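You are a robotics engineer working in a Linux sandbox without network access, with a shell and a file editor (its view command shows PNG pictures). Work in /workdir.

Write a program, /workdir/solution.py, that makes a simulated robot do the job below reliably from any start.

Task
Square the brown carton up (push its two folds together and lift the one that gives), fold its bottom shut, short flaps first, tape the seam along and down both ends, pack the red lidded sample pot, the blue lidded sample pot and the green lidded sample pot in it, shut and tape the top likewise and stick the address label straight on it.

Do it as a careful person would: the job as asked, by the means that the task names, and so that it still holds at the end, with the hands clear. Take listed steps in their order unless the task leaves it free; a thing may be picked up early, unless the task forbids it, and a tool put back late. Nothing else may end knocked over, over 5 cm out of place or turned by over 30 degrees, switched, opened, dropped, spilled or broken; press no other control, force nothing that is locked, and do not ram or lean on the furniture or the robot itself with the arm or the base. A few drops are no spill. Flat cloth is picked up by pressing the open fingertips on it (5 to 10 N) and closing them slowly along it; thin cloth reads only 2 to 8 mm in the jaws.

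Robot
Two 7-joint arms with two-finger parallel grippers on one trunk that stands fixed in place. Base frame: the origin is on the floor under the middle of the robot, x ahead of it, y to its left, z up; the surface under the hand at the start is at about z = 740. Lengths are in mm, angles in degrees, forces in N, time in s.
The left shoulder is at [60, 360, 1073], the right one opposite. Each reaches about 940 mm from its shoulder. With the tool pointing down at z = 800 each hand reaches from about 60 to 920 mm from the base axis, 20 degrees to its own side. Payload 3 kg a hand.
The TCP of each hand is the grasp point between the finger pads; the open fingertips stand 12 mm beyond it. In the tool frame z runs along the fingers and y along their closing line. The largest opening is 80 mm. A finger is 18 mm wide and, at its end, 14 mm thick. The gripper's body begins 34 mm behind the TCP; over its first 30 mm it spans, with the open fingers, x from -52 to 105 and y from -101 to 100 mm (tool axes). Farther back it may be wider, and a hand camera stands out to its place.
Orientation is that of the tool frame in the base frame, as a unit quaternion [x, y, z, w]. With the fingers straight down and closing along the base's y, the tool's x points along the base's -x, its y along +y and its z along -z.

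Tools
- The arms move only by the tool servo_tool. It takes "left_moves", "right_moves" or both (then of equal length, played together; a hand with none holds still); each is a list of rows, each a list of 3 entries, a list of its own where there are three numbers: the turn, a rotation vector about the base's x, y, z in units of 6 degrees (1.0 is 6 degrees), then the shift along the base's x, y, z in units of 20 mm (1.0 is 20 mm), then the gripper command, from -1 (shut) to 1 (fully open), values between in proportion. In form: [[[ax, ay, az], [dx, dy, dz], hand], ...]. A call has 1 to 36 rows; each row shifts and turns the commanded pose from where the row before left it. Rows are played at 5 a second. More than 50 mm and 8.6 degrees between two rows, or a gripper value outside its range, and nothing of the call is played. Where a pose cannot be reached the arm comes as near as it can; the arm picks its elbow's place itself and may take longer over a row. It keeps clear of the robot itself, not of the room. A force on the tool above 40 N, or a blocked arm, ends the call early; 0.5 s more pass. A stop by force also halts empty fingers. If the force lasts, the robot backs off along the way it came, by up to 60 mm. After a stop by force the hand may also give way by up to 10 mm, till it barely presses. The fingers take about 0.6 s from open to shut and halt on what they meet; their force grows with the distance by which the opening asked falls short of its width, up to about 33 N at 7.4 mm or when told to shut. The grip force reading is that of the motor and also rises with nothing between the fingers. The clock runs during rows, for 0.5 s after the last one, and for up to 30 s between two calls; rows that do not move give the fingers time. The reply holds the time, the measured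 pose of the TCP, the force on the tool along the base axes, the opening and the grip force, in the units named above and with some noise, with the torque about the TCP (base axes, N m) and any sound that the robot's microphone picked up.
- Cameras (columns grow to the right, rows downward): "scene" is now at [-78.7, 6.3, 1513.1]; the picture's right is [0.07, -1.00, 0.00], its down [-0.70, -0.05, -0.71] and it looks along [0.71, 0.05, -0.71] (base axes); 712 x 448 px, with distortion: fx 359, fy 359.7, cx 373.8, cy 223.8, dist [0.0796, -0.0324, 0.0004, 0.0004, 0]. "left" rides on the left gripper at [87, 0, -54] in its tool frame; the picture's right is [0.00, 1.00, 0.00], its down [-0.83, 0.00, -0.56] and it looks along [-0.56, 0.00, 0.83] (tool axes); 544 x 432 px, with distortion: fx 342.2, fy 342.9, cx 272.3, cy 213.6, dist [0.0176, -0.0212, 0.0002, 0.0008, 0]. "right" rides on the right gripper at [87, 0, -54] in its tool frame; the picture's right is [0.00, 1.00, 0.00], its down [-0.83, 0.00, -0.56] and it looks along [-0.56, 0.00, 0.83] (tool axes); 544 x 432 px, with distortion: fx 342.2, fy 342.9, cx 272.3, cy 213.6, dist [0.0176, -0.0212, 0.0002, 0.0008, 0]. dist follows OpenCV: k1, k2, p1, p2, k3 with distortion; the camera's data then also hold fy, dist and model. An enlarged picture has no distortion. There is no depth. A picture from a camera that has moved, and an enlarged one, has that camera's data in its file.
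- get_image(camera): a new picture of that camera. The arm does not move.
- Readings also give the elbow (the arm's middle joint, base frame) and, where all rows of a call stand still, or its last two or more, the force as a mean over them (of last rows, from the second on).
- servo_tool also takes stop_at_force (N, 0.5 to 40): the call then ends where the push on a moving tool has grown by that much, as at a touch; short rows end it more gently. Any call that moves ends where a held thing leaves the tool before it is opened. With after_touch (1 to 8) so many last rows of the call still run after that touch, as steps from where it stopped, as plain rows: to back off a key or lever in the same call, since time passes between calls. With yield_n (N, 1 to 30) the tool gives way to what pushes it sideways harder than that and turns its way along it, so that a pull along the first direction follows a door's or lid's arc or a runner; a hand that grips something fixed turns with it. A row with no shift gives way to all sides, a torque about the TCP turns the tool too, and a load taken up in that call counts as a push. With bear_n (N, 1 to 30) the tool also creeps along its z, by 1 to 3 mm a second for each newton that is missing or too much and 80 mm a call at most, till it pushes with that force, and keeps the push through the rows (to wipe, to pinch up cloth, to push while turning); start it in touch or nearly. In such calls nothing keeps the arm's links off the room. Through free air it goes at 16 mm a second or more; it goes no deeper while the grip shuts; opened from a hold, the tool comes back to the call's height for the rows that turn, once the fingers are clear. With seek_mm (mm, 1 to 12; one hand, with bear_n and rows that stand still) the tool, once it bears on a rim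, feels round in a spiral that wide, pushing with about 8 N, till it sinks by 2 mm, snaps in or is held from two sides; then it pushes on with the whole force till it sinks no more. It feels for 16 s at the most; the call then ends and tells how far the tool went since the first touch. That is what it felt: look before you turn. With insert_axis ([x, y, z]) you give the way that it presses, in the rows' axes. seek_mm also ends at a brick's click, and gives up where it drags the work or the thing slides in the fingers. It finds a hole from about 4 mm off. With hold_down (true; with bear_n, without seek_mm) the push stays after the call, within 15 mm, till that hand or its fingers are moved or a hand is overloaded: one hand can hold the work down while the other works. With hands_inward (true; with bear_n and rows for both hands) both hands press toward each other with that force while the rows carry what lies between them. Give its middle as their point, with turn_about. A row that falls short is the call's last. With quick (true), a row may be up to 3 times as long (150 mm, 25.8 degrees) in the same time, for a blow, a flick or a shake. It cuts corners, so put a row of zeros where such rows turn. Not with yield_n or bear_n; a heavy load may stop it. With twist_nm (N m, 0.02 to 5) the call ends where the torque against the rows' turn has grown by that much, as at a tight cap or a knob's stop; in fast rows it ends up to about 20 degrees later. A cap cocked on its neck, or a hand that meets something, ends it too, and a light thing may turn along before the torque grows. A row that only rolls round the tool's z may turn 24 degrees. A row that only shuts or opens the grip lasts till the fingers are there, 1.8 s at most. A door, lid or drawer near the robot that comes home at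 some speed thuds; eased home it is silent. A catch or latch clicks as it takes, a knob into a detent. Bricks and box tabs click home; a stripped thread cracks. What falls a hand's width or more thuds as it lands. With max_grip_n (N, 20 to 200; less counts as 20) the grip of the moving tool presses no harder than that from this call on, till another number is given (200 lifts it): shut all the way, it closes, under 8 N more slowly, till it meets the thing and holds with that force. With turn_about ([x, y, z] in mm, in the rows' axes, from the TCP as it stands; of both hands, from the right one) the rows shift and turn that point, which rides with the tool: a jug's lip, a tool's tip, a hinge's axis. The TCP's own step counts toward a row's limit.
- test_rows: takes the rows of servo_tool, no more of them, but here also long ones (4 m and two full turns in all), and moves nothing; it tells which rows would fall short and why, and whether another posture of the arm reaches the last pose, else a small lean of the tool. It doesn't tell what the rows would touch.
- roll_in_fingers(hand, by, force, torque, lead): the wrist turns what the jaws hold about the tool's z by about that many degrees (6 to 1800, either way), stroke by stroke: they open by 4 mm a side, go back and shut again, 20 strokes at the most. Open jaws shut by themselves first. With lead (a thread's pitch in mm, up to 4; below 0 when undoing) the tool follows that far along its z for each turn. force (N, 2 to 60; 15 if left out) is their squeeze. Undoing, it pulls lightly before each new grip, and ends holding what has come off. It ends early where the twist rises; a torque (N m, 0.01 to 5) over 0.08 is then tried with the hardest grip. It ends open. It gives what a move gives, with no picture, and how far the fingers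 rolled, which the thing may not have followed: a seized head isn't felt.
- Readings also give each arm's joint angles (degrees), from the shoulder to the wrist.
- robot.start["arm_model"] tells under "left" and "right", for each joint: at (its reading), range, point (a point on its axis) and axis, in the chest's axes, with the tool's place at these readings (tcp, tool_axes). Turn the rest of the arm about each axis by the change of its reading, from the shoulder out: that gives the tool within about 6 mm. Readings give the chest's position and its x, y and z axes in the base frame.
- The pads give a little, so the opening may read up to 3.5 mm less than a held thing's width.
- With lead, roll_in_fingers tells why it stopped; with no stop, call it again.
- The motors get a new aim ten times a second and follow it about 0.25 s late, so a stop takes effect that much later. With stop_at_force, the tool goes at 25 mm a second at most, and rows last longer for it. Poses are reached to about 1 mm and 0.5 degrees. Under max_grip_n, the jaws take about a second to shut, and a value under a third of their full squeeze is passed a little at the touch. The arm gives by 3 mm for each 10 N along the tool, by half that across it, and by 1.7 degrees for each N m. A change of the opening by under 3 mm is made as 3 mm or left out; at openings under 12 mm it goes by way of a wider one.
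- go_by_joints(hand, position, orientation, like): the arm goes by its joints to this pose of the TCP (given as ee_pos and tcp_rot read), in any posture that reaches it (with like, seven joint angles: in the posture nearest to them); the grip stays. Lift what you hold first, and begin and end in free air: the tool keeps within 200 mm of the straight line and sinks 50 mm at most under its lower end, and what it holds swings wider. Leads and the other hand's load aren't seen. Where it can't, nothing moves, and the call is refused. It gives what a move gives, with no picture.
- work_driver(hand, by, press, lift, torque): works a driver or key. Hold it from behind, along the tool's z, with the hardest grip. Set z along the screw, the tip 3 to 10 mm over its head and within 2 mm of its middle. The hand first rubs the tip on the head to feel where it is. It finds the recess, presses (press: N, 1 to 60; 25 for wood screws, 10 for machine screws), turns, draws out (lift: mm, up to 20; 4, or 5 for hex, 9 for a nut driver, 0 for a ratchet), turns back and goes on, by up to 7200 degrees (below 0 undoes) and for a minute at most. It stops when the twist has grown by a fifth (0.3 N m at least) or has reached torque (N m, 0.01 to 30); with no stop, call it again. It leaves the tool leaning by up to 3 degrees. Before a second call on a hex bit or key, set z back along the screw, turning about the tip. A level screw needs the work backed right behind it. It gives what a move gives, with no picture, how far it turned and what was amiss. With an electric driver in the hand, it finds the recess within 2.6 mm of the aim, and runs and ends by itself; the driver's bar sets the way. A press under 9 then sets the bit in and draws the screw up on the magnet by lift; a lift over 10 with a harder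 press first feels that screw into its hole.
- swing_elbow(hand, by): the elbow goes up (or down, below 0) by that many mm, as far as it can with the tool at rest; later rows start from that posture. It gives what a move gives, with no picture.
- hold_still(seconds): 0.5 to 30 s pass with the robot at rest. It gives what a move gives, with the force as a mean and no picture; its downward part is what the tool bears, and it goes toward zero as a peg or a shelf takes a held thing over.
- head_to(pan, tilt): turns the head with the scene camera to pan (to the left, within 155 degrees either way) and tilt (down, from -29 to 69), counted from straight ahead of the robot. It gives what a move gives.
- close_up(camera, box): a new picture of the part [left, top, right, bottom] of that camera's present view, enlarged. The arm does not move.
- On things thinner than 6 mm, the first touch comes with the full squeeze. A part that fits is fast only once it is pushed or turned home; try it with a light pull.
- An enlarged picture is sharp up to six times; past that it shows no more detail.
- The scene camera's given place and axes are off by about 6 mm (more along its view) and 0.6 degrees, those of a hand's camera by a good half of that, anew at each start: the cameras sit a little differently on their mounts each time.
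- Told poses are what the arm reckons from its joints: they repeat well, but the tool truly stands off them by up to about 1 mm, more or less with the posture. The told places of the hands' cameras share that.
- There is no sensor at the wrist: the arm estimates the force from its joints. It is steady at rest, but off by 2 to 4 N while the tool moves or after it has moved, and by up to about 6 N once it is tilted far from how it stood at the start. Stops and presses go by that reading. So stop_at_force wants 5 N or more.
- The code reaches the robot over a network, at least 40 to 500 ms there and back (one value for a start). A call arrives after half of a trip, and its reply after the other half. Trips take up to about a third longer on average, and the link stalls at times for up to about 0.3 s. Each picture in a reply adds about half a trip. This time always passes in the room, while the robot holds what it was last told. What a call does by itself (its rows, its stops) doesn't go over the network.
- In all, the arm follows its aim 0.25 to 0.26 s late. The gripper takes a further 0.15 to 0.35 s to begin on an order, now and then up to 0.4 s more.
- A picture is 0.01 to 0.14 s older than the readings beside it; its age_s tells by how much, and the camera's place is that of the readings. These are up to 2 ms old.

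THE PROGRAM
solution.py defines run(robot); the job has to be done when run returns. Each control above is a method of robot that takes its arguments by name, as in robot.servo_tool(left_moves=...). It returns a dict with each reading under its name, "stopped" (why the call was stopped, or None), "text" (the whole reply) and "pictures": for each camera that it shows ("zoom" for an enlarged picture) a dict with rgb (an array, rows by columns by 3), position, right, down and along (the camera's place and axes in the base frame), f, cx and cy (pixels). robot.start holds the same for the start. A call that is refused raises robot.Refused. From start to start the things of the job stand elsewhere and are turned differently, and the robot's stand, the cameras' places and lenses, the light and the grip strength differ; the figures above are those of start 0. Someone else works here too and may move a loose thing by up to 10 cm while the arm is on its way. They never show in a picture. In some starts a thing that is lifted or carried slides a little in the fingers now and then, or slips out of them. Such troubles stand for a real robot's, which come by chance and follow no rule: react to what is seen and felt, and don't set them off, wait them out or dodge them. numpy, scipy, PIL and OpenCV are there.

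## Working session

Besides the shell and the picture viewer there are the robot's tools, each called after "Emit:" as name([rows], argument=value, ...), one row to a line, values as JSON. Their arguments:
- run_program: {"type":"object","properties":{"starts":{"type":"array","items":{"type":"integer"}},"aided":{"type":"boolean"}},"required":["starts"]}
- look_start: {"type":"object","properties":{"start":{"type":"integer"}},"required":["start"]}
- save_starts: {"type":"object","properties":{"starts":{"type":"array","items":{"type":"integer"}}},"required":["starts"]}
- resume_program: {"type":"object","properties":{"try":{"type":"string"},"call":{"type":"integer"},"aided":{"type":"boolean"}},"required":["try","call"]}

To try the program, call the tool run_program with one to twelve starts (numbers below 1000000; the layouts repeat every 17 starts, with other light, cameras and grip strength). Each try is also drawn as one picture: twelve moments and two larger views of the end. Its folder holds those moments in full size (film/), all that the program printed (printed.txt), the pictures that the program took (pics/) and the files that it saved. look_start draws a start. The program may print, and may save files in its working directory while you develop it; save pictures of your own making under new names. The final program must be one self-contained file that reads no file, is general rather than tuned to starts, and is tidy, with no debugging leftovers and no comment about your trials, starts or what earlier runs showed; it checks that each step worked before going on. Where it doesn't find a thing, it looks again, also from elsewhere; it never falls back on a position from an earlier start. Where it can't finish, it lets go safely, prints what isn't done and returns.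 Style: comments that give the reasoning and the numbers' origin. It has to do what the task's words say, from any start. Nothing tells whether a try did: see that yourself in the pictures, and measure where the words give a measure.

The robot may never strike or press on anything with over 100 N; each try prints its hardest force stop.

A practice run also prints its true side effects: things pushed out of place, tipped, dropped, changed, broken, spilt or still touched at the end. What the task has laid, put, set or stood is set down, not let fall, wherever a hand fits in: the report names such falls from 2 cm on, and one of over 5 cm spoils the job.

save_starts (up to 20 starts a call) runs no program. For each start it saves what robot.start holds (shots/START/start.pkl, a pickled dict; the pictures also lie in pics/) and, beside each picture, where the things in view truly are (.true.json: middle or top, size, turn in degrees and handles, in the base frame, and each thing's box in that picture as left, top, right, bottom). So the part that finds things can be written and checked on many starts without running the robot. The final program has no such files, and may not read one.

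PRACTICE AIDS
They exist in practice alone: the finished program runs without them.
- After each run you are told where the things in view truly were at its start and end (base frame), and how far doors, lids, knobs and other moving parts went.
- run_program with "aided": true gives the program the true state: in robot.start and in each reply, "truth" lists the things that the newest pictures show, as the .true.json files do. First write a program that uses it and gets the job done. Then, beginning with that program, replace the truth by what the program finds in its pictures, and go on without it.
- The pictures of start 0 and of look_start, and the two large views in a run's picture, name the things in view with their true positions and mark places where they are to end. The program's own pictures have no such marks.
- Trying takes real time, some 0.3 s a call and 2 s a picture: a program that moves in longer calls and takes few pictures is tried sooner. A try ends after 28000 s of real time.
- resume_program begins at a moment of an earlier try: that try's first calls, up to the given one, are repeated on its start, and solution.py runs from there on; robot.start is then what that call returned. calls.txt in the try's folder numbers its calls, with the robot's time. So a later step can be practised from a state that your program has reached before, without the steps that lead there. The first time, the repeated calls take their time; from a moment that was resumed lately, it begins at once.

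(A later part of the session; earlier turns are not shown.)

Emit:
run_program(starts=[18,27,28,29,30,31], aided=true)

```text
start 18: the program ran to its end; ended at 97 s after 48 calls; force stops 2, the hardest at 46 N; side effects: wc carton right is still touched; wc carton back is still touched; wc carton left is still touched; picture: runs/101_start18/film.png
truly, at the start (base frame, mm): brown carton middle [714.0, 65.0, 742.0], turned -94.0 degrees; red lidded sample pot middle [594.0, -214.0, 770.0], turned -96.0 degrees; brown carton inside top [665.0, 68.0, 813.0], turned -94.0 degrees; blue lidded sample pot middle [673.0, -222.0, 770.0], turned -96.0 degrees; green lidded sample pot middle [752.0, -230.0, 770.0], turned -96.0 degrees; address label middle [689.0, 310.0, 823.0], turned -83.0 degrees; brown carton right bottom flap middle [615.0, -99.0, 744.0], turned to -0.0 degrees (shut 90.0, open 0.0); red tape gun middle [698.0, -350.0, 777.0], turned -6.0 degrees; brown carton back bottom flap middle [613.0, -68.0, 751.0], turned to 0.0 degrees (shut 90.0, open 0.0); sample board middle [709.0, -311.0, 744.0], turned -96.0 degrees; brown carton left bottom flap middle [629.0, 101.0, 748.0], turned to 0.0 degrees (shut 90.0, open 0.0); brown carton front bottom flap middle [623.0, 71.0, 742.0], turned to 0.0 degrees (shut 90.0, open 0.0); brown carton right wall middle [702.0, -105.0, 744.0], turned to 2.0 degrees (shut 90.0, open 0.0); brown carton back wall middle [704.0, -75.0, 751.0], turned to 178.0 degrees (shut 90.0, open 0.0); label feeder middle [722.0, 314.0, 785.0], turned -83.0 degrees; brown carton left wall middle [716.0, 95.0, 748.0], turned to 2.0 degrees (shut 90.0, open 0.0)
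truly, at the end (base frame, mm): brown carton middle [583.0, -22.0, 752.0], turned -89.0 degrees; red lidded sample pot middle [594.0, -214.0, 770.0], turned -96.0 degrees; brown carton inside top [533.0, -29.0, 823.0], turned -89.0 degrees; blue lidded sample pot middle [673.0, -222.0, 770.0], turned -96.0 degrees; green lidded sample pot middle [752.0, -230.0, 770.0], turned -96.0 degrees; address label middle [689.0, 310.0, 823.0], turned -83.0 degrees; brown carton back wall middle [584.0, -80.0, 883.0], turned to 108.9 degrees (shut 90.0, open 0.0); brown carton left wall middle [582.0, 50.0, 828.0], turned to 71.1 degrees (shut 90.0, open 0.0); brown carton right wall middle [585.0, -152.0, 807.0], turned to 71.1 degrees (shut 90.0, open 0.0); brown carton left bottom flap middle [495.0, 49.0, 828.0], turned to 0.0 degrees (shut 90.0, open 0.0); brown carton back bottom flap middle [492.0, -81.0, 883.0], turned to 0.0 degrees (shut 90.0, open 0.0); brown carton back top flap middle [675.0, -79.0, 883.0], turned to 0.0 degrees (shut 90.0, open 0.0); brown carton right bottom flap middle [497.0, -153.0, 806.0], turned to 0.0 degrees (shut 90.0, open 0.0); brown carton front bottom flap middle [492.0, -23.0, 752.0], turned to 0.1 degrees (shut 90.0, open 0.0); brown carton left top flap middle [669.0, 52.0, 828.0], turned to 0.0 degrees (shut 90.0, open 0.0); brown carton front top flap middle [674.0, -20.0, 752.0], turned to 0.2 degrees (shut 90.0, open 0.0)
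truly, parts that move: brown carton right bottom flap turns from 90 (shut) to 0 (open) degrees: -0 at the start, -0 to -0 on the way, 0 at the end; brown carton back bottom flap turns from 90 (shut) to 0 (open) degrees: 0 at the start, 0 to 0 on the way, 0 at the end; brown carton left bottom flap turns from 90 (shut) to 0 (open) degrees: 0 at the start, 0 to 0 on the way, 0 at the end; brown carton front bottom flap turns from 90 (shut) to 0 (open) degrees: 0 at the start, 0 to 0.1 on the way, 0.1 at the end; brown carton right wall turns from 90 (shut) to 0 (open) degrees: 2 at the start, 2 to 88.4 on the way, 71.1 at the end; brown carton back wall turns from 90 (shut) to 0 (open) degrees: 178 at the start, 91.6 to 178 on the way, 108.9 at the end; brown carton left wall turns from 90 (shut) to 0 (open) degrees: 2 at the start, 2 to 88.4 on the way, 71.1 at the end; brown carton right top flap turns from 90 (shut) to 0 (open) degrees: -0 at the start, -0 to -0 on the way, 0 at the end
! STOP 45 ('overfold', 1124) stopped in row 14 (right hand): the force on the tool passed its limit [550.3, 93.8, 769.1] [-0.5, 2.3, -1.1] [0.04, -0.23, -0.13] [-15.1, 41.4, 39.2, 129.4, 20.7, 8.5, -94.8] [321.8, 376.9, 1268.0] [582.2, -141.0, 895.4] [-0.1, 0.0, 3.1] [-0.48, 0.05, 0.12] [43.3, 17.5, -22.9, 126.7, 39.7, 36.3, -10.0] [204.0, -267.8, 1352.0]
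! STOP 46 ('let_back', 1113) stopped in row 3 (right hand): the force on the tool passed its limit  [551.5, 92.9, 770.6] [-1.8, 1.8, -2.0] [0.24, -0.28, 0.06] [-15.1, 41.3, 39.1, 129.0, 20.4, 9.1, -95.0] [321.0, 377.0, 1267.9] [583.1, -145.2, 895.4] [1.1, -2.2, 2.1] [-0.3, 0.0, 0.21] [41.6, 17.4, -21.7, 126.8, 42.4, 36.4, -12.4] [206.0, -272.1, 1352.1]
FAILED 1 (Failed('stopped in row 3 (right hand): the force on the tool passed its limit at 46 N (the readings are from after the stop); the commanded pose is now the measured one'), [820, 830, 1113, 1725, 1770, 206, 47])

start 27: the program ran to its end; ended at 896 s after 396 calls; force stops 1, the hardest at 40 N; side effects: none; picture: runs/101_start27/film.png
truly, at the start (base frame, mm): brown carton middle [675.0, 57.0, 742.0], turned -92.0 degrees; red lidded sample pot middle [587.0, -212.0, 770.0], turned -92.0 degrees; brown carton inside top [626.0, 59.0, 813.0], turned -92.0 degrees; blue lidded sample pot middle [667.0, -215.0, 770.0], turned -92.0 degrees; green lidded sample pot middle [746.0, -218.0, 770.0], turned -92.0 degrees; address label middle [757.0, 294.0, 823.0], turned -97.0 degrees; brown carton left bottom flap middle [589.0, 90.0, 748.0], turned to 0.0 degrees (shut 90.0, open 0.0); red tape gun middle [700.0, -341.0, 777.0], turned -2.0 degrees; sample board middle [708.0, -302.0, 744.0], turned -92.0 degrees; brown carton front bottom flap middle [584.0, 60.0, 742.0], turned to 0.0 degrees (shut 90.0, open 0.0); brown carton left wall middle [676.0, 87.0, 748.0], turned to 2.0 degrees (shut 90.0, open 0.0); brown carton right bottom flap middle [583.0, -110.0, 744.0], turned to -0.0 degrees (shut 90.0, open 0.0); label feeder middle [790.0, 290.0, 785.0], turned -97.0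 degrees; brown carton back bottom flap middle [580.0, -80.0, 751.0], turned to 0.0 degrees (shut 90.0, open 0.0); label board middle [774.0, 292.0, 744.0], turned -97.0 degrees; brown carton right wall middle [671.0, -113.0, 744.0], turned to 2.0 degrees (shut 90.0, open 0.0)
truly, at the end (base frame, mm): brown carton middle [655.0, -55.0, 797.0], turned 175.0 degrees; address label middle [657.0, 47.0, 855.0], turned -95.0 degrees; red tape gun middle [696.0, -346.0, 777.0], turned -3.0 degrees; sample board middle [707.0, -303.0, 744.0], turned -93.0 degrees; label feeder middle [791.0, 289.0, 785.0], turned -97.0 degrees; brown carton front top flap middle [658.0, -20.0, 853.0], turned to 90.1 degrees (shut 90.0, open 0.0); label board middle [776.0, 291.0, 744.0], turned -97.0 degrees; brown carton back top flap middle [658.0, 53.0, 853.0], turned to 90.2 degrees (shut 90.0, open 0.0); brown carton back wall middle [661.0, 88.0, 797.0], turned to 92.7 degrees (shut 90.0, open 0.0); brown carton right top flap middle [592.0, 24.0, 849.0], turned to 89.9 degrees (shut 90.0, open 0.0); brown carton left top flap middle [724.0, 9.0, 849.0], turned to 89.9 degrees (shut 90.0, open 0.0)
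truly, parts that move: brown carton left bottom flap turns from 90 (shut) to 0 (open) degrees: 0 at the start, 0 to 172 on the way, 89.7 at the end; brown carton front bottom flap turns from 90 (shut) to 0 (open) degrees: 0 at the start, -0.2 to 90.4 on the way, 90 at the end; brown carton left wall turns from 90 (shut) to 0 (open) degrees: 2 at the start, 2 to 135 on the way, 87.3 at the end; brown carton right bottom flap turns from 90 (shut) to 0 (open) degrees: -0 at the start, -0 to 172 on the way, 89.7 at the end; brown carton back bottom flap turns from 90 (shut) to 0 (open) degrees: 0 at the start, 0 to 90.4 on the way, 90 at the end; brown carton right wall turns from 90 (shut) to 0 (open) degrees: 2 at the start, 2 to 135 on the way, 87.3 at the end; brown carton back wall turns from 90 (shut) to 0 (open) degrees: 178 at the start, 45 to 178 on the way, 92.7 at the end; brown carton right top flap turns from 90 (shut) to 0 (open) degrees: -0 at the start, -111.1 to 135.5 on the way, 89.9 at the end
! STOP 45 ('overfold', 1124) stopped in row 18 (left hand): the force on the tool passed its limit  [548.7, 88.3, 772.8] [-2.4, 0.7, 1.2] [0.31, -0.13, 0.16] [-26.6, 48.6, 47.6, 130.3, 8.0, 6.8, -90.2] [332.1, 428.1, 1239.9] [577.6, -103.2, 888.9] [-1.8, -1.7, 1.4] [-0.01, -0.16, -0.21] [43.5, 19.7, -20.0, 124.4, 45.6, 36.9, -11.8] [210.0, -257.0, 1344.1]
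Trying again: stopped in row 18 (left hand): the force on the tool passed its limit at 40 N (the readings are from after the stop); the commanded pose is now the measured one.
!   slid gun aside [-1.9 -0.9  0.5] y 1 21.9 FL [-3.4 -1.  18. ] [602.0, -60.0, 866.0]
!   slid pot held [-1.9 -0.4 23.7] 22 47.1
! gone blue pot [ 666.7 -215.1 0. ] err [29.7 57.9 0. ] <<< q 0.02 d 0.7
!   slid pot held [ 0.4 -0.1 23.4] 21 47.1
The label lies 0 degrees off the line of the carton.
Done.

start 28: the program ran to its end; ended at 845 s after 363 calls; force stops 0; side effects: none; picture: runs/101_start28/film.png
truly, at the start (base frame, mm): brown carton middle [705.0, 62.0, 742.0], turned -96.0 degrees; red lidded sample pot middle [589.0, -216.0, 770.0], turned -93.0 degrees; brown carton inside top [656.0, 66.0, 813.0], turned -96.0 degrees; blue lidded sample pot middle [669.0, -221.0, 770.0], turned -93.0 degrees; green lidded sample pot middle [749.0, -225.0, 770.0], turned -93.0 degrees; address label middle [675.0, 279.0, 823.0], turned -78.0 degrees; label feeder middle [707.0, 286.0, 785.0], turned -78.0 degrees; brown carton left bottom flap middle [621.0, 100.0, 748.0], turned to 0.0 degrees (shut 90.0, open 0.0); label board middle [691.0, 282.0, 744.0], turned -78.0 degrees; brown carton front bottom flap middle [614.0, 70.0, 742.0], turned to 0.0 degrees (shut 90.0, open 0.0); red tape gun middle [700.0, -347.0, 777.0], turned -3.0 degrees; brown carton left wall middle [708.0, 92.0, 748.0], turned to 2.0 degrees (shut 90.0, open 0.0); sample board middle [709.0, -308.0, 744.0], turned -93.0 degrees; brown carton right bottom flap middle [602.0, -99.0, 744.0], turned to -0.0 degrees (shut 90.0, open 0.0); brown carton back bottom flap middle [601.0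, -69.0, 751.0], turned to 0.0 degrees (shut 90.0, open 0.0); brown carton right wall middle [689.0, -108.0, 744.0], turned to 2.0 degrees (shut 90.0, open 0.0)
truly, at the end (base frame, mm): brown carton middle [657.0, -63.0, 797.0], turned 176.0 degrees; address label middle [659.0, 38.0, 855.0], turned -95.0 degrees; red tape gun middle [690.0, -344.0, 778.0], turned -4.0 degrees; label feeder middle [707.0, 286.0, 785.0], turned -78.0 degrees; sample board middle [709.0, -309.0, 745.0], turned -93.0 degrees; label board middle [691.0, 282.0, 744.0], turned -78.0 degrees; brown carton front top flap middle [659.0, -27.0, 853.0], turned to 90.2 degrees (shut 90.0, open 0.0); brown carton back top flap middle [658.0, 45.0, 853.0], turned to 90.3 degrees (shut 90.0, open 0.0); brown carton right top flap middle [593.0, 15.0, 849.0], turned to 89.9 degrees (shut 90.0, open 0.0); brown carton back wall middle [661.0, 81.0, 797.0], turned to 92.8 degrees (shut 90.0, open 0.0); brown carton left top flap middle [725.0, 2.0, 849.0], turned to 89.9 degrees (shut 90.0, open 0.0); brown carton right wall middle [557.0, 16.0, 797.0], turned to 87.2 degrees (shut 90.0, open 0.0)
truly, parts that move: brown carton left bottom flap turns from 90 (shut) to 0 (open) degrees: 0 at the start, 0 to 172 on the way, 89.7 at the end; brown carton front bottom flap turns from 90 (shut) to 0 (open) degrees: 0 at the start, 0 to 90.4 on the way, 90 at the end; brown carton left wall turns from 90 (shut) to 0 (open) degrees: 2 at the start, 2 to 135 on the way, 87.2 at the end; brown carton right bottom flap turns from 90 (shut) to 0 (open) degrees: -0 at the start, -0 to 172 on the way, 89.7 at the end; brown carton back bottom flap turns from 90 (shut) to 0 (open) degrees: 0 at the start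, 0 to 90.3 on the way, 90 at the end; brown carton right wall turns from 90 (shut) to 0 (open) degrees: 2 at the start, 2 to 135 on the way, 87.2 at the end; brown carton back wall turns from 90 (shut) to 0 (open) degrees: 178 at the start, 45 to 178 on the way, 92.8 at the end; brown carton right top flap turns from 90 (shut) to 0 (open) degrees: -0 at the start, -108.6 to 137.4 on the way, 89.9 at the end
The label lies 0 degrees off the line of the carton.
Done.

start 29: the program ran to its end; ended at 1050 s after 457 calls; force stops 0; side effects: none; picture: runs/101_start29/film.png
truly, at the start (base frame, mm): brown carton middle [693.0, 78.0, 742.0], turned -85.0 degrees; red lidded sample pot middle [580.0, -227.0, 770.0], turned -88.0 degrees; brown carton inside top [643.0, 73.0, 813.0], turned -85.0 degrees; blue lidded sample pot middle [660.0, -224.0, 770.0], turned -88.0 degrees; green lidded sample pot middle [739.0, -222.0, 770.0], turned -88.0 degrees; address label middle [728.0, 318.0, 823.0], turned -111.0 degrees; label feeder middle [758.0, 306.0, 785.0], turned -111.0 degrees; red tape gun middle [701.0, -348.0, 777.0], turned 2.0 degrees; label board middle [743.0, 312.0, 744.0], turned -111.0 degrees; sample board middle [708.0, -308.0, 744.0], turned -88.0 degrees; brown carton right bottom flap middle [621.0, -99.0, 744.0], turned to -0.0 degrees (shut 90.0, open 0.0); brown carton back bottom flap middle [614.0, -70.0, 751.0], turned to 0.0 degrees (shut 90.0, open 0.0); brown carton left bottom flap middle [603.0, 100.0, 748.0], turned to 0.0 degrees (shut 90.0, open 0.0); brown carton left wall middle [690.0, 108.0, 748.0], turned to 2.0 degrees (shut 90.0, open 0.0); brown carton front bottom flap middle [602.0, 70.0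, 742.0], turned to 0.0 degrees (shut 90.0, open 0.0); brown carton right wall middle [708.0, -92.0, 744.0], turned to 2.0 degrees (shut 90.0, open 0.0)
truly, at the end (base frame, mm): brown carton middle [657.0, -76.0, 797.0], turned 176.0 degrees; address label middle [656.0, 27.0, 855.0], turned -94.0 degrees; red tape gun middle [700.0, -345.0, 777.0], turned 1.0 degrees; label feeder middle [759.0, 306.0, 785.0], turned -111.0 degrees; sample board middle [708.0, -308.0, 744.0], turned -88.0 degrees; brown carton front top flap middle [659.0, -40.0, 853.0], turned to 90.2 degrees (shut 90.0, open 0.0); label board middle [744.0, 311.0, 744.0], turned -111.0 degrees; brown carton right top flap middle [592.0, 2.0, 849.0], turned to 89.9 degrees (shut 90.0, open 0.0); brown carton back top flap middle [657.0, 32.0, 853.0], turned to 90.2 degrees (shut 90.0, open 0.0); brown carton left top flap middle [724.0, -10.0, 849.0], turned to 89.9 degrees (shut 90.0, open 0.0); brown carton back wall middle [659.0, 68.0, 797.0], turned to 92.7 degrees (shut 90.0, open 0.0); brown carton right wall middle [557.0, 2.0, 797.0], turned to 87.3 degrees (shut 90.0, open 0.0)
truly, parts that move: brown carton right bottom flap turns from 90 (shut) to 0 (open) degrees: -0 at the start, -0 to 172 on the way, 89.7 at the end; brown carton back bottom flap turns from 90 (shut) to 0 (open) degrees: 0 at the start, 0 to 90.4 on the way, 90 at the end; brown carton left bottom flap turns from 90 (shut) to 0 (open) degrees: 0 at the start, 0 to 172 on the way, 89.7 at the end; brown carton left wall turns from 90 (shut) to 0 (open) degrees: 2 at the start, 2 to 135 on the way, 87.3 at the end; brown carton front bottom flap turns from 90 (shut) to 0 (open) degrees: 0 at the start, 0 to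 90.4 on the way, 90 at the end; brown carton right wall turns from 90 (shut) to 0 (open) degrees: 2 at the start, 2 to 135 on the way, 87.3 at the end; brown carton back wall turns from 90 (shut) to 0 (open) degrees: 178 at the start, 45 to 178 on the way, 92.7 at the end; brown carton left top flap turns from 90 (shut) to 0 (open) degrees: 0 at the start, -107.1 to 135.5 on the way, 89.9 at the end
!   slid gun mid [-2.3 -0.4  1.1] y 1 22.1 FL [-1.2  1.9 15.2] [604.0, -79.0, 866.0]
!   slid gun aside [-4.7 -0.9  1.2] y 0 22.1 FL [-1.6  1.6 15. ] [605.0, -78.0, 866.0]
!   slid gun mid [-7.5 -0.9  0.8] y 3 22.9 FL [-1.5  2.1 15. ] [605.0, -78.0, 866.0]
Trying again: the tape does not run along the seam from wall to wall in one piece.
!  look hold_seam flaps [610. -8.1 0.7 86.7 90. 88.6 70.7 90. ] err [ -0.3 -0.5 1. -0.8 -0.1 -2. -19.6 -0.2] <<< q 0.42
!  look seal flaps [612.3 -6.7 0.8 86.6 90. 87.8 70.4 90. ] err [ -0.2 -0.2 0.5 -1.1 0. -2.7 -19.9 -0.1] <<< q 0.41
!  look turn_over end [651.5 -10.8 -2.6 89.9] err [ 0. -4.3 0.2 -0.1] <<< q 0.43
!   roller moved 7.9
The label lies 0 degrees off the line of the carton.
Done.

start 30: the program ran to its end; ended at 1089 s after 458 calls; force stops 0; side effects: none; picture: runs/101_start30/film.png
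truly, at the start (base frame, mm): brown carton middle [675.0, 62.0, 742.0], turned -95.0 degrees; red lidded sample pot middle [572.0, -240.0, 770.0], turned -89.0 degrees; brown carton inside top [625.0, 66.0, 813.0], turned -95.0 degrees; blue lidded sample pot middle [652.0, -238.0, 770.0], turned -89.0 degrees; green lidded sample pot middle [732.0, -237.0, 770.0], turned -89.0 degrees; address label middle [715.0, 286.0, 823.0], turned -66.0 degrees; label feeder middle [745.0, 300.0, 785.0], turned -66.0 degrees; label board middle [730.0, 293.0, 744.0], turned -66.0 degrees; red tape gun middle [692.0, -362.0, 777.0], turned 1.0 degrees; sample board middle [698.0, -322.0, 744.0], turned -89.0 degrees; brown carton right wall middle [661.0, -108.0, 744.0], turned to 2.0 degrees (shut 90.0, open 0.0); brown carton left bottom flap middle [590.0, 99.0, 748.0], turned to 0.0 degrees (shut 90.0, open 0.0); brown carton left wall middle [677.0, 92.0, 748.0], turned to 2.0 degrees (shut 90.0, open 0.0); brown carton right bottom flap middle [574.0, -100.0, 744.0], turned to -0.0 degrees (shut 90.0, open 0.0); brown carton back wall middle [663.0, -77.0, 751.0], turned to 178.0 degrees (shut 90.0, open 0.0); brown carton back bottom flap middle [572.0, -70.0, 751.0], turned to 0.0 degrees (shut 90.0, open 0.0)
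truly, at the end (base frame, mm): brown carton middle [659.0, -88.0, 797.0], turned 178.0 degrees; address label middle [656.0, 16.0, 855.0], turned -92.0 degrees; red tape gun middle [684.0, -365.0, 777.0], turned -1.0 degrees; label feeder middle [744.0, 300.0, 785.0], turned -66.0 degrees; sample board middle [697.0, -323.0, 744.0], turned -89.0 degrees; brown carton front top flap middle [660.0, -53.0, 853.0], turned to 90.1 degrees (shut 90.0, open 0.0); label board middle [730.0, 293.0, 744.0], turned -66.0 degrees; brown carton right top flap middle [592.0, -13.0, 849.0], turned to 89.9 degrees (shut 90.0, open 0.0); brown carton left top flap middle [724.0, -20.0, 849.0], turned to 89.9 degrees (shut 90.0, open 0.0); brown carton right wall middle [556.0, -13.0, 797.0], turned to 87.3 degrees (shut 90.0, open 0.0); brown carton back top flap middle [656.0, 20.0, 853.0], turned to 90.2 degrees (shut 90.0, open 0.0); brown carton back wall middle [657.0, 55.0, 797.0], turned to 92.7 degrees (shut 90.0, open 0.0)
truly, parts that move: brown carton right wall turns from 90 (shut) to 0 (open) degrees: 2 at the start, 2 to 135 on the way, 87.3 at the end; brown carton left bottom flap turns from 90 (shut) to 0 (open) degrees: 0 at the start, 0 to 172 on the way, 89.7 at the end; brown carton left wall turns from 90 (shut) to 0 (open) degrees: 2 at the start, 2 to 135 on the way, 87.3 at the end; brown carton right bottom flap turns from 90 (shut) to 0 (open) degrees: -0 at the start, -0 to 172 on the way, 89.7 at the end; brown carton back wall turns from 90 (shut) to 0 (open) degrees: 178 at the start, 45 to 178 on the way, 92.7 at the end; brown carton back bottom flap turns from 90 (shut) to 0 (open) degrees: 0 at the start, 0 to 90.4 on the way, 90 at the end;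 brown carton right top flap turns from 90 (shut) to 0 (open) degrees: -0 at the start, -111.2 to 135.4 on the way, 89.9 at the end; brown carton front bottom flap turns from 90 (shut) to 0 (open) degrees: 0 at the start, -0.1 to 90.4 on the way, 90 at the end
!   roller moved 8.8
!   slid gun aside [-5.2  0.7  2.6] y 0 22.0 FL [ 1.2 -1.3 12.5] [606.0, -95.0, 866.0]
! gone blue pot [ 647.9 -239.2 0. ] err [75.9 46.8 0. ] <<< q 0.01 d 1.8
! not found seek blue pot [ 727.1 -237.8 0. ] err [158.1 51.2 0. ] <<< q 0.66 best 0.72
!   slid gun aside [-0.4 -0.9  3.3] y -0 22.0 FL [-0.9 -1.4 20.4] [606.0, -89.0, 797.0]
!   roller moved 14.3
Trying again: the tape does not run along the seam from wall to wall in one piece.
The label lies 0 degrees off the line of the carton.
Done.

start 31: the program ran to its end; ended at 782 s after 360 calls; force stops 0; side effects: none; picture: runs/101_start31/film.png
truly, at the start (base frame, mm): brown carton middle [697.0, 70.0, 742.0], turned -97.0 degrees; red lidded sample pot middle [572.0, -253.0, 769.0], turned -90.0 degrees; brown carton inside top [648.0, 76.0, 813.0], turned -97.0 degrees; blue lidded sample pot middle [652.0, -253.0, 769.0], turned -90.0 degrees; green lidded sample pot middle [732.0, -254.0, 769.0], turned -90.0 degrees; address label middle [706.0, 328.0, 823.0], turned -80.0 degrees; brown carton right bottom flap middle [589.0, -88.0, 744.0], turned to -0.0 degrees (shut 90.0, open 0.0); brown carton back bottom flap middle [589.0, -58.0, 751.0], turned to 0.0 degrees (shut 90.0, open 0.0); red tape gun middle [690.0, -378.0, 777.0], turned 0.0 degrees; sample board middle [697.0, -339.0, 744.0], turned -90.0 degrees; brown carton right wall middle [676.0, -99.0, 744.0], turned to 2.0 degrees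 (shut 90.0, open 0.0); label feeder middle [738.0, 334.0, 785.0], turned -80.0 degrees; brown carton left bottom flap middle [615.0, 111.0, 748.0], turned to 0.0 degrees (shut 90.0, open 0.0); brown carton back wall middle [680.0, -69.0, 751.0], turned to 178.0 degrees (shut 90.0, open 0.0); brown carton left wall middle [701.0, 100.0, 748.0], turned to 2.0 degrees (shut 90.0, open 0.0); brown carton front bottom flap middle [607.0, 81.0, 742.0], turned to 0.0 degrees (shut 90.0, open 0.0)
truly, at the end (base frame, mm): brown carton middle [660.0, -101.0, 797.0], turned 178.0 degrees; address label middle [659.0, 3.0, 855.0], turned -92.0 degrees; red tape gun middle [691.0, -376.0, 777.0], turned -1.0 degrees; label feeder middle [739.0, 334.0, 785.0], turned -80.0 degrees; brown carton front top flap middle [662.0, -65.0, 853.0], turned to 90.2 degrees (shut 90.0, open 0.0); sample board middle [696.0, -339.0, 744.0], turned -90.0 degrees; label board middle [723.0, 331.0, 744.0], turned -80.0 degrees; brown carton right top flap middle [594.0, -25.0, 849.0], turned to 90.0 degrees (shut 90.0, open 0.0); brown carton left top flap middle [726.0, -33.0, 849.0], turned to 90.0 degrees (shut 90.0, open 0.0); brown carton right wall middle [558.0, -25.0, 797.0], turned to 87.3 degrees (shut 90.0, open 0.0); brown carton back top flap middle [658.0, 7.0, 853.0], turned to 90.3 degrees (shut 90.0, open 0.0)
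truly, parts that move: brown carton right bottom flap turns from 90 (shut) to 0 (open) degrees: -0 at the start, -0 to 172 on the way, 89.7 at the end; brown carton back bottom flap turns from 90 (shut) to 0 (open) degrees: 0 at the start, 0 to 90.3 on the way, 90 at the end; brown carton right wall turns from 90 (shut) to 0 (open) degrees: 2 at the start, 2 to 135 on the way, 87.3 at the end; brown carton left bottom flap turns from 90 (shut) to 0 (open) degrees: 0 at the start, 0 to 172 on the way, 89.7 at the end; brown carton back wall turns from 90 (shut) to 0 (open) degrees: 178 at the start, 45 to 178 on the way, 92.7 at the end; brown carton left wall turns from 90 (shut) to 0 (open) degrees: 2 at the start, 2 to 135 on the way, 87.3 at the end; brown carton front bottom flap turns from 90 (shut) to 0 (open) degrees: 0 at the start, -0.1 to 90.4 on the way, 90 at the end; brown carton right top flap turns from 90 (shut) to 0 (open) degrees: -0 at the start, -107.9 to 137.4 on the way, 90 at the end
!  look turn_over end [650.4 -36.6 -2.7 89.8] err [-0.6 -4.1 -0.4 -0.2] <<< q 0.39
The label lies 0 degrees off the line of the carton.
Done.
```

```bash
cd /workdir && wc -l src/*.py && cat src/a_base.py
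```

```text
  234 src/a_base.py
  517 src/b_eyes.py
  865 src/c_job.py
  188 src/dev.py
 1804 total
"""Squares a flat carton, tapes its bottom, packs three pots, tapes its top and labels it.

Lengths are in mm, angles in degrees, forces in N.
"""
from collections import namedtuple
from dataclasses import dataclass, replace
from itertools import product

import cv2
import numpy as np
from scipy.spatial.transform import Rotation

X, Y, Z = np.eye(3)
SIDE = {'left': 1, 'right': -1}      # sign of y on each hand's own side

TABLE = 740.0
BOARD_TOP = TABLE + 8

# The carton, as measured: inside length and width, card thickness, flap height, and the distance
# of the flaps' creases from the middle of the walls (the short flaps fold in under the long ones).
LENGTH, WIDTH, CARD, FLAP = 200.0, 140.0, 3.5, 70.0
LONG_CREASE, SHORT_CREASE = 55.5, 51.75
HALF_L, HALF_W = (LENGTH + CARD) / 2, (WIDTH + CARD) / 2      # from the axis to the creases
CREASE_Z = {'flaps': TABLE + 71 + 2 * LONG_CREASE, 'bottom': TABLE + CARD / 2 + 2 * LONG_CREASE}
FLAT_LEFT, FLAT_RIGHT = -101.0, 241.0     # the flat carton's folds, from the middle of its lower wall

POT_RADIUS, POT_HEIGHT = 24.0, 43.0
HANDLE_HEIGHT = 29.0                      # of the middle of the tape gun's handle where it lies
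FEEDER_TOP = BOARD_TOP + 75
LABEL_LENGTH, LABEL_WIDTH = 100.0, 76.0

# The gripper: the fingertips stand TIP beyond the TCP and are 2 * FINGER wide and THICK thick.
TIP, FINGER, THICK = 12.5, 9.0, 14.0
CAMERA_AT = np.array([87.0, 0, -54])


class Failed(Exception):
    """A step did not go as planned."""


class OutOfReach(Failed):
    """A joint came to its end on the way."""


def require(condition, trouble):
    if not condition:
        raise Failed(trouble)


# ---------------------------------------------------------------------------------------- geometry

def vec(*values):
    return np.array(values, float)


def unit(v):
    return np.asarray(v, float) / np.linalg.norm(v)


def cosd(angle):
    return np.cos(np.radians(angle))


def sind(angle):
    return np.sin(np.radians(angle))


def rot(axis, angle):
    return Rotation.from_rotvec(np.radians(angle) * axis).as_matrix()


def turn_of(R):
    """Rotation vector in degrees."""
    return np.degrees(Rotation.from_matrix(R).as_rotvec())


def nearest(angle, wanted, period):
    """The angle, changed by whole periods to lie as near as it can to the wanted one."""
    return wanted + (angle - wanted + period / 2) % period - period / 2


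def steps(first, last, step):
    return np.linspace(first, last, max(2, int(np.ceil(abs(last - first) / step)) + 1))


def down(camera):
    """Fingers straight down, with the hand camera (the tool's x) on the given level side."""
    return np.column_stack([camera, np.cross(-Z, camera), -Z])


def leaning(side, angle, camera):
    """As down(), with the wrist leaning to the left (side 1) or right (side -1)."""
    return rot(X, -side * angle) @ down(camera)


DOWN = down(-X)

# A waypoint of the TCP; what is left out stays as it was.
Pose = namedtuple('Pose', 'p R gap', defaults=(None, None, None))


class Frame:
    """Axes that stand on the table, turned by yaw about the vertical."""

    def __init__(self, origin, yaw):
        self.origin, self.R = np.asarray(origin, float), rot(Z, yaw)

    def point(self, x, y, z):
        return self.origin + self.R @ vec(x, y, z)

    def local(self, point):
        return self.R.T @ (point - self.origin)

    def tips(self, at, R, gap, x=0.0, y=0.0):
        """The pose that brings the point (x, y) of the fingertips' plane to a place in this frame."""
        R = self.R @ R
        return Pose(self.point(*at) - R @ vec(x, y, TIP), R, gap)


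def shifted(pose, by):
    return pose._replace(p=pose.p + by)


# -------------------------------------------------------------------------------------------- arms

class Arms:
    """Moves the hands through waypoints and keeps track of what they were last told."""

    def __init__(self, robot):
        self.robot = robot
        self.read = robot.start
        self.sounds = []
        self.aim = {hand: Pose(self.place(hand), self.attitude(hand), 80.0) for hand in SIDE}

    def place(self, hand):
        return np.array(self.read[hand + '_ee_pos'], float)

    def attitude(self, hand):
        return Rotation.from_quat(self.read[hand + '_tcp_rot']).as_matrix()

    def force(self, hand):
        return np.array(self.read[hand + '_force'], float)

    def torque(self, hand):
        return np.array(self.read[hand + '_wrist_torque'], float)

    def gap(self, hand):
        return self.read[hand + '_finger_gap']

    def call(self, tool, **arguments):
        self.read = getattr(self.robot, tool)(**arguments)
        for line in self.read['text'].split('\n'):
            if line.startswith('heard:'):
                self.sounds += [sound.strip() for sound in line[6:].split(',')]
        return self.read

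    def adopt(self, hand):
        """Takes the measured pose for the commanded one, as the robot does after a stop."""
        self.aim[hand] = Pose(self.place(hand), self.attitude(hand), self.aim[hand].gap)

    def reached(self, hand, pose, first, last):
        """How far the hand has come on a path: the value for which pose(value) is nearest to it."""
        return min(steps(first, last, 1), key=lambda value: np.linalg.norm(pose(value).p - self.place(hand)))

    def go_by_joints(self, hand, pose, like):
        """Takes the hand through free air to a pose, in the posture nearest to the given joint angles."""
        reply = self.call('go_by_joints', hand=hand, position=pose.p.tolist(), like=list(like),
                          orientation=Rotation.from_matrix(pose.R).as_quat().tolist())
        self.aim[hand] = pose._replace(gap=self.aim[hand].gap)
        if np.linalg.norm(self.place(hand) - pose.p) > 2.5:
            self.adopt(hand)
        require(not reply['stopped'], reply['stopped'])

    def unwind(self, hand, limit):
        """Near the shoulder, the arm's first and third joints wind up against each other till one of
        them is at its end. Past the limit they are turned back, which needs free air round the hand."""
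        joints = self.read[hand + '_joint angles']
        if max(abs(joints[0]), abs(joints[2])) > limit:
            self.go_by_joints(hand, self.aim[hand], [0, 0, 0, joints[3], 0, 60, joints[6]])

    def move(self, step=40, turn=8, may_stop=False, **arguments):
        """Plays left= and/or right= (a Pose or a list of them) in rows of at most step mm and turn
        degrees. Returns whether the robot stopped early, which is an error unless may_stop is set."""
        paths = {hand: arguments.pop(hand) for hand in SIDE if hand in arguments}
        paths = {hand: [path] if isinstance(path, Pose) else path for hand, path in paths.items()}
        aim, rows = dict(self.aim), {hand: [] for hand in paths}
        for index in range(max(map(len, paths.values()))):
            goals = {}
            for hand, path in paths.items():
                given = path[index] if index < len(path) else Pose()
                goals[hand] = Pose(*(old if new is None else new for old, new in zip(aim[hand], given)))
            count = max(self._rows_needed(aim[hand], goals[hand], step, turn) for hand in paths)
            for hand in paths:
                rows[hand] += self._rows(aim[hand], goals[hand], count)
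            aim.update(goals)
        for first in range(0, max(map(len, rows.values())), 36):
            batch = {hand + '_moves': rows[hand][first:first + 36] for hand in paths}
            reply = self.call('servo_tool', **batch, **arguments)
            short = 'short by' in reply['text']
            if reply['stopped'] or short:
                self.aim = aim
                for hand in SIDE if reply['stopped'] else paths:      # a stop also slackens the other hand
                    self.adopt(hand)
                if not reply['stopped']:
                    raise OutOfReach('a pose was out of reach')
                require(may_stop, reply['stopped'])
                return True
        self.aim = aim
        return False

    def both(self, pose, values, **arguments):
        """Moves both hands through pose(side, value) for each of the values."""
        paths = {hand: [pose(side, *np.atleast_1d(value)) for value in values] for hand, side in SIDE.items()}
        return self.move(**paths, **arguments)

    def nudge(self, hand, by, **arguments):
        return self.move(**{hand: shifted(self.aim[hand], by)}, **arguments)

    @staticmethod
    def _rows_needed(start, goal, step, turn):
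        angle = np.linalg.norm(turn_of(goal.R @ DOWN.T) - turn_of(start.R @ DOWN.T))
        return max(1, int(np.ceil(max(np.linalg.norm(goal.p - start.p) / step, angle / turn) - 1e-6)))

    @staticmethod
    def _rows(start, goal, count):
        # Attitudes are blended as turns away from DOWN, so the wrist always rolls through the middle
        # of its range and never the other way round into its stop.
        turns = np.linspace(turn_of(start.R @ DOWN.T), turn_of(goal.R @ DOWN.T), count + 1)
        attitudes = Rotation.from_rotvec(np.radians(turns))
        turns = np.degrees((attitudes[1:] * attitudes[:-1].inv()).as_rotvec())
        shift = (goal.p - start.p) / count
        return [[(turn / 6).tolist(), (shift / 20).tolist(), goal.gap / 40 - 1] for turn in turns]
```

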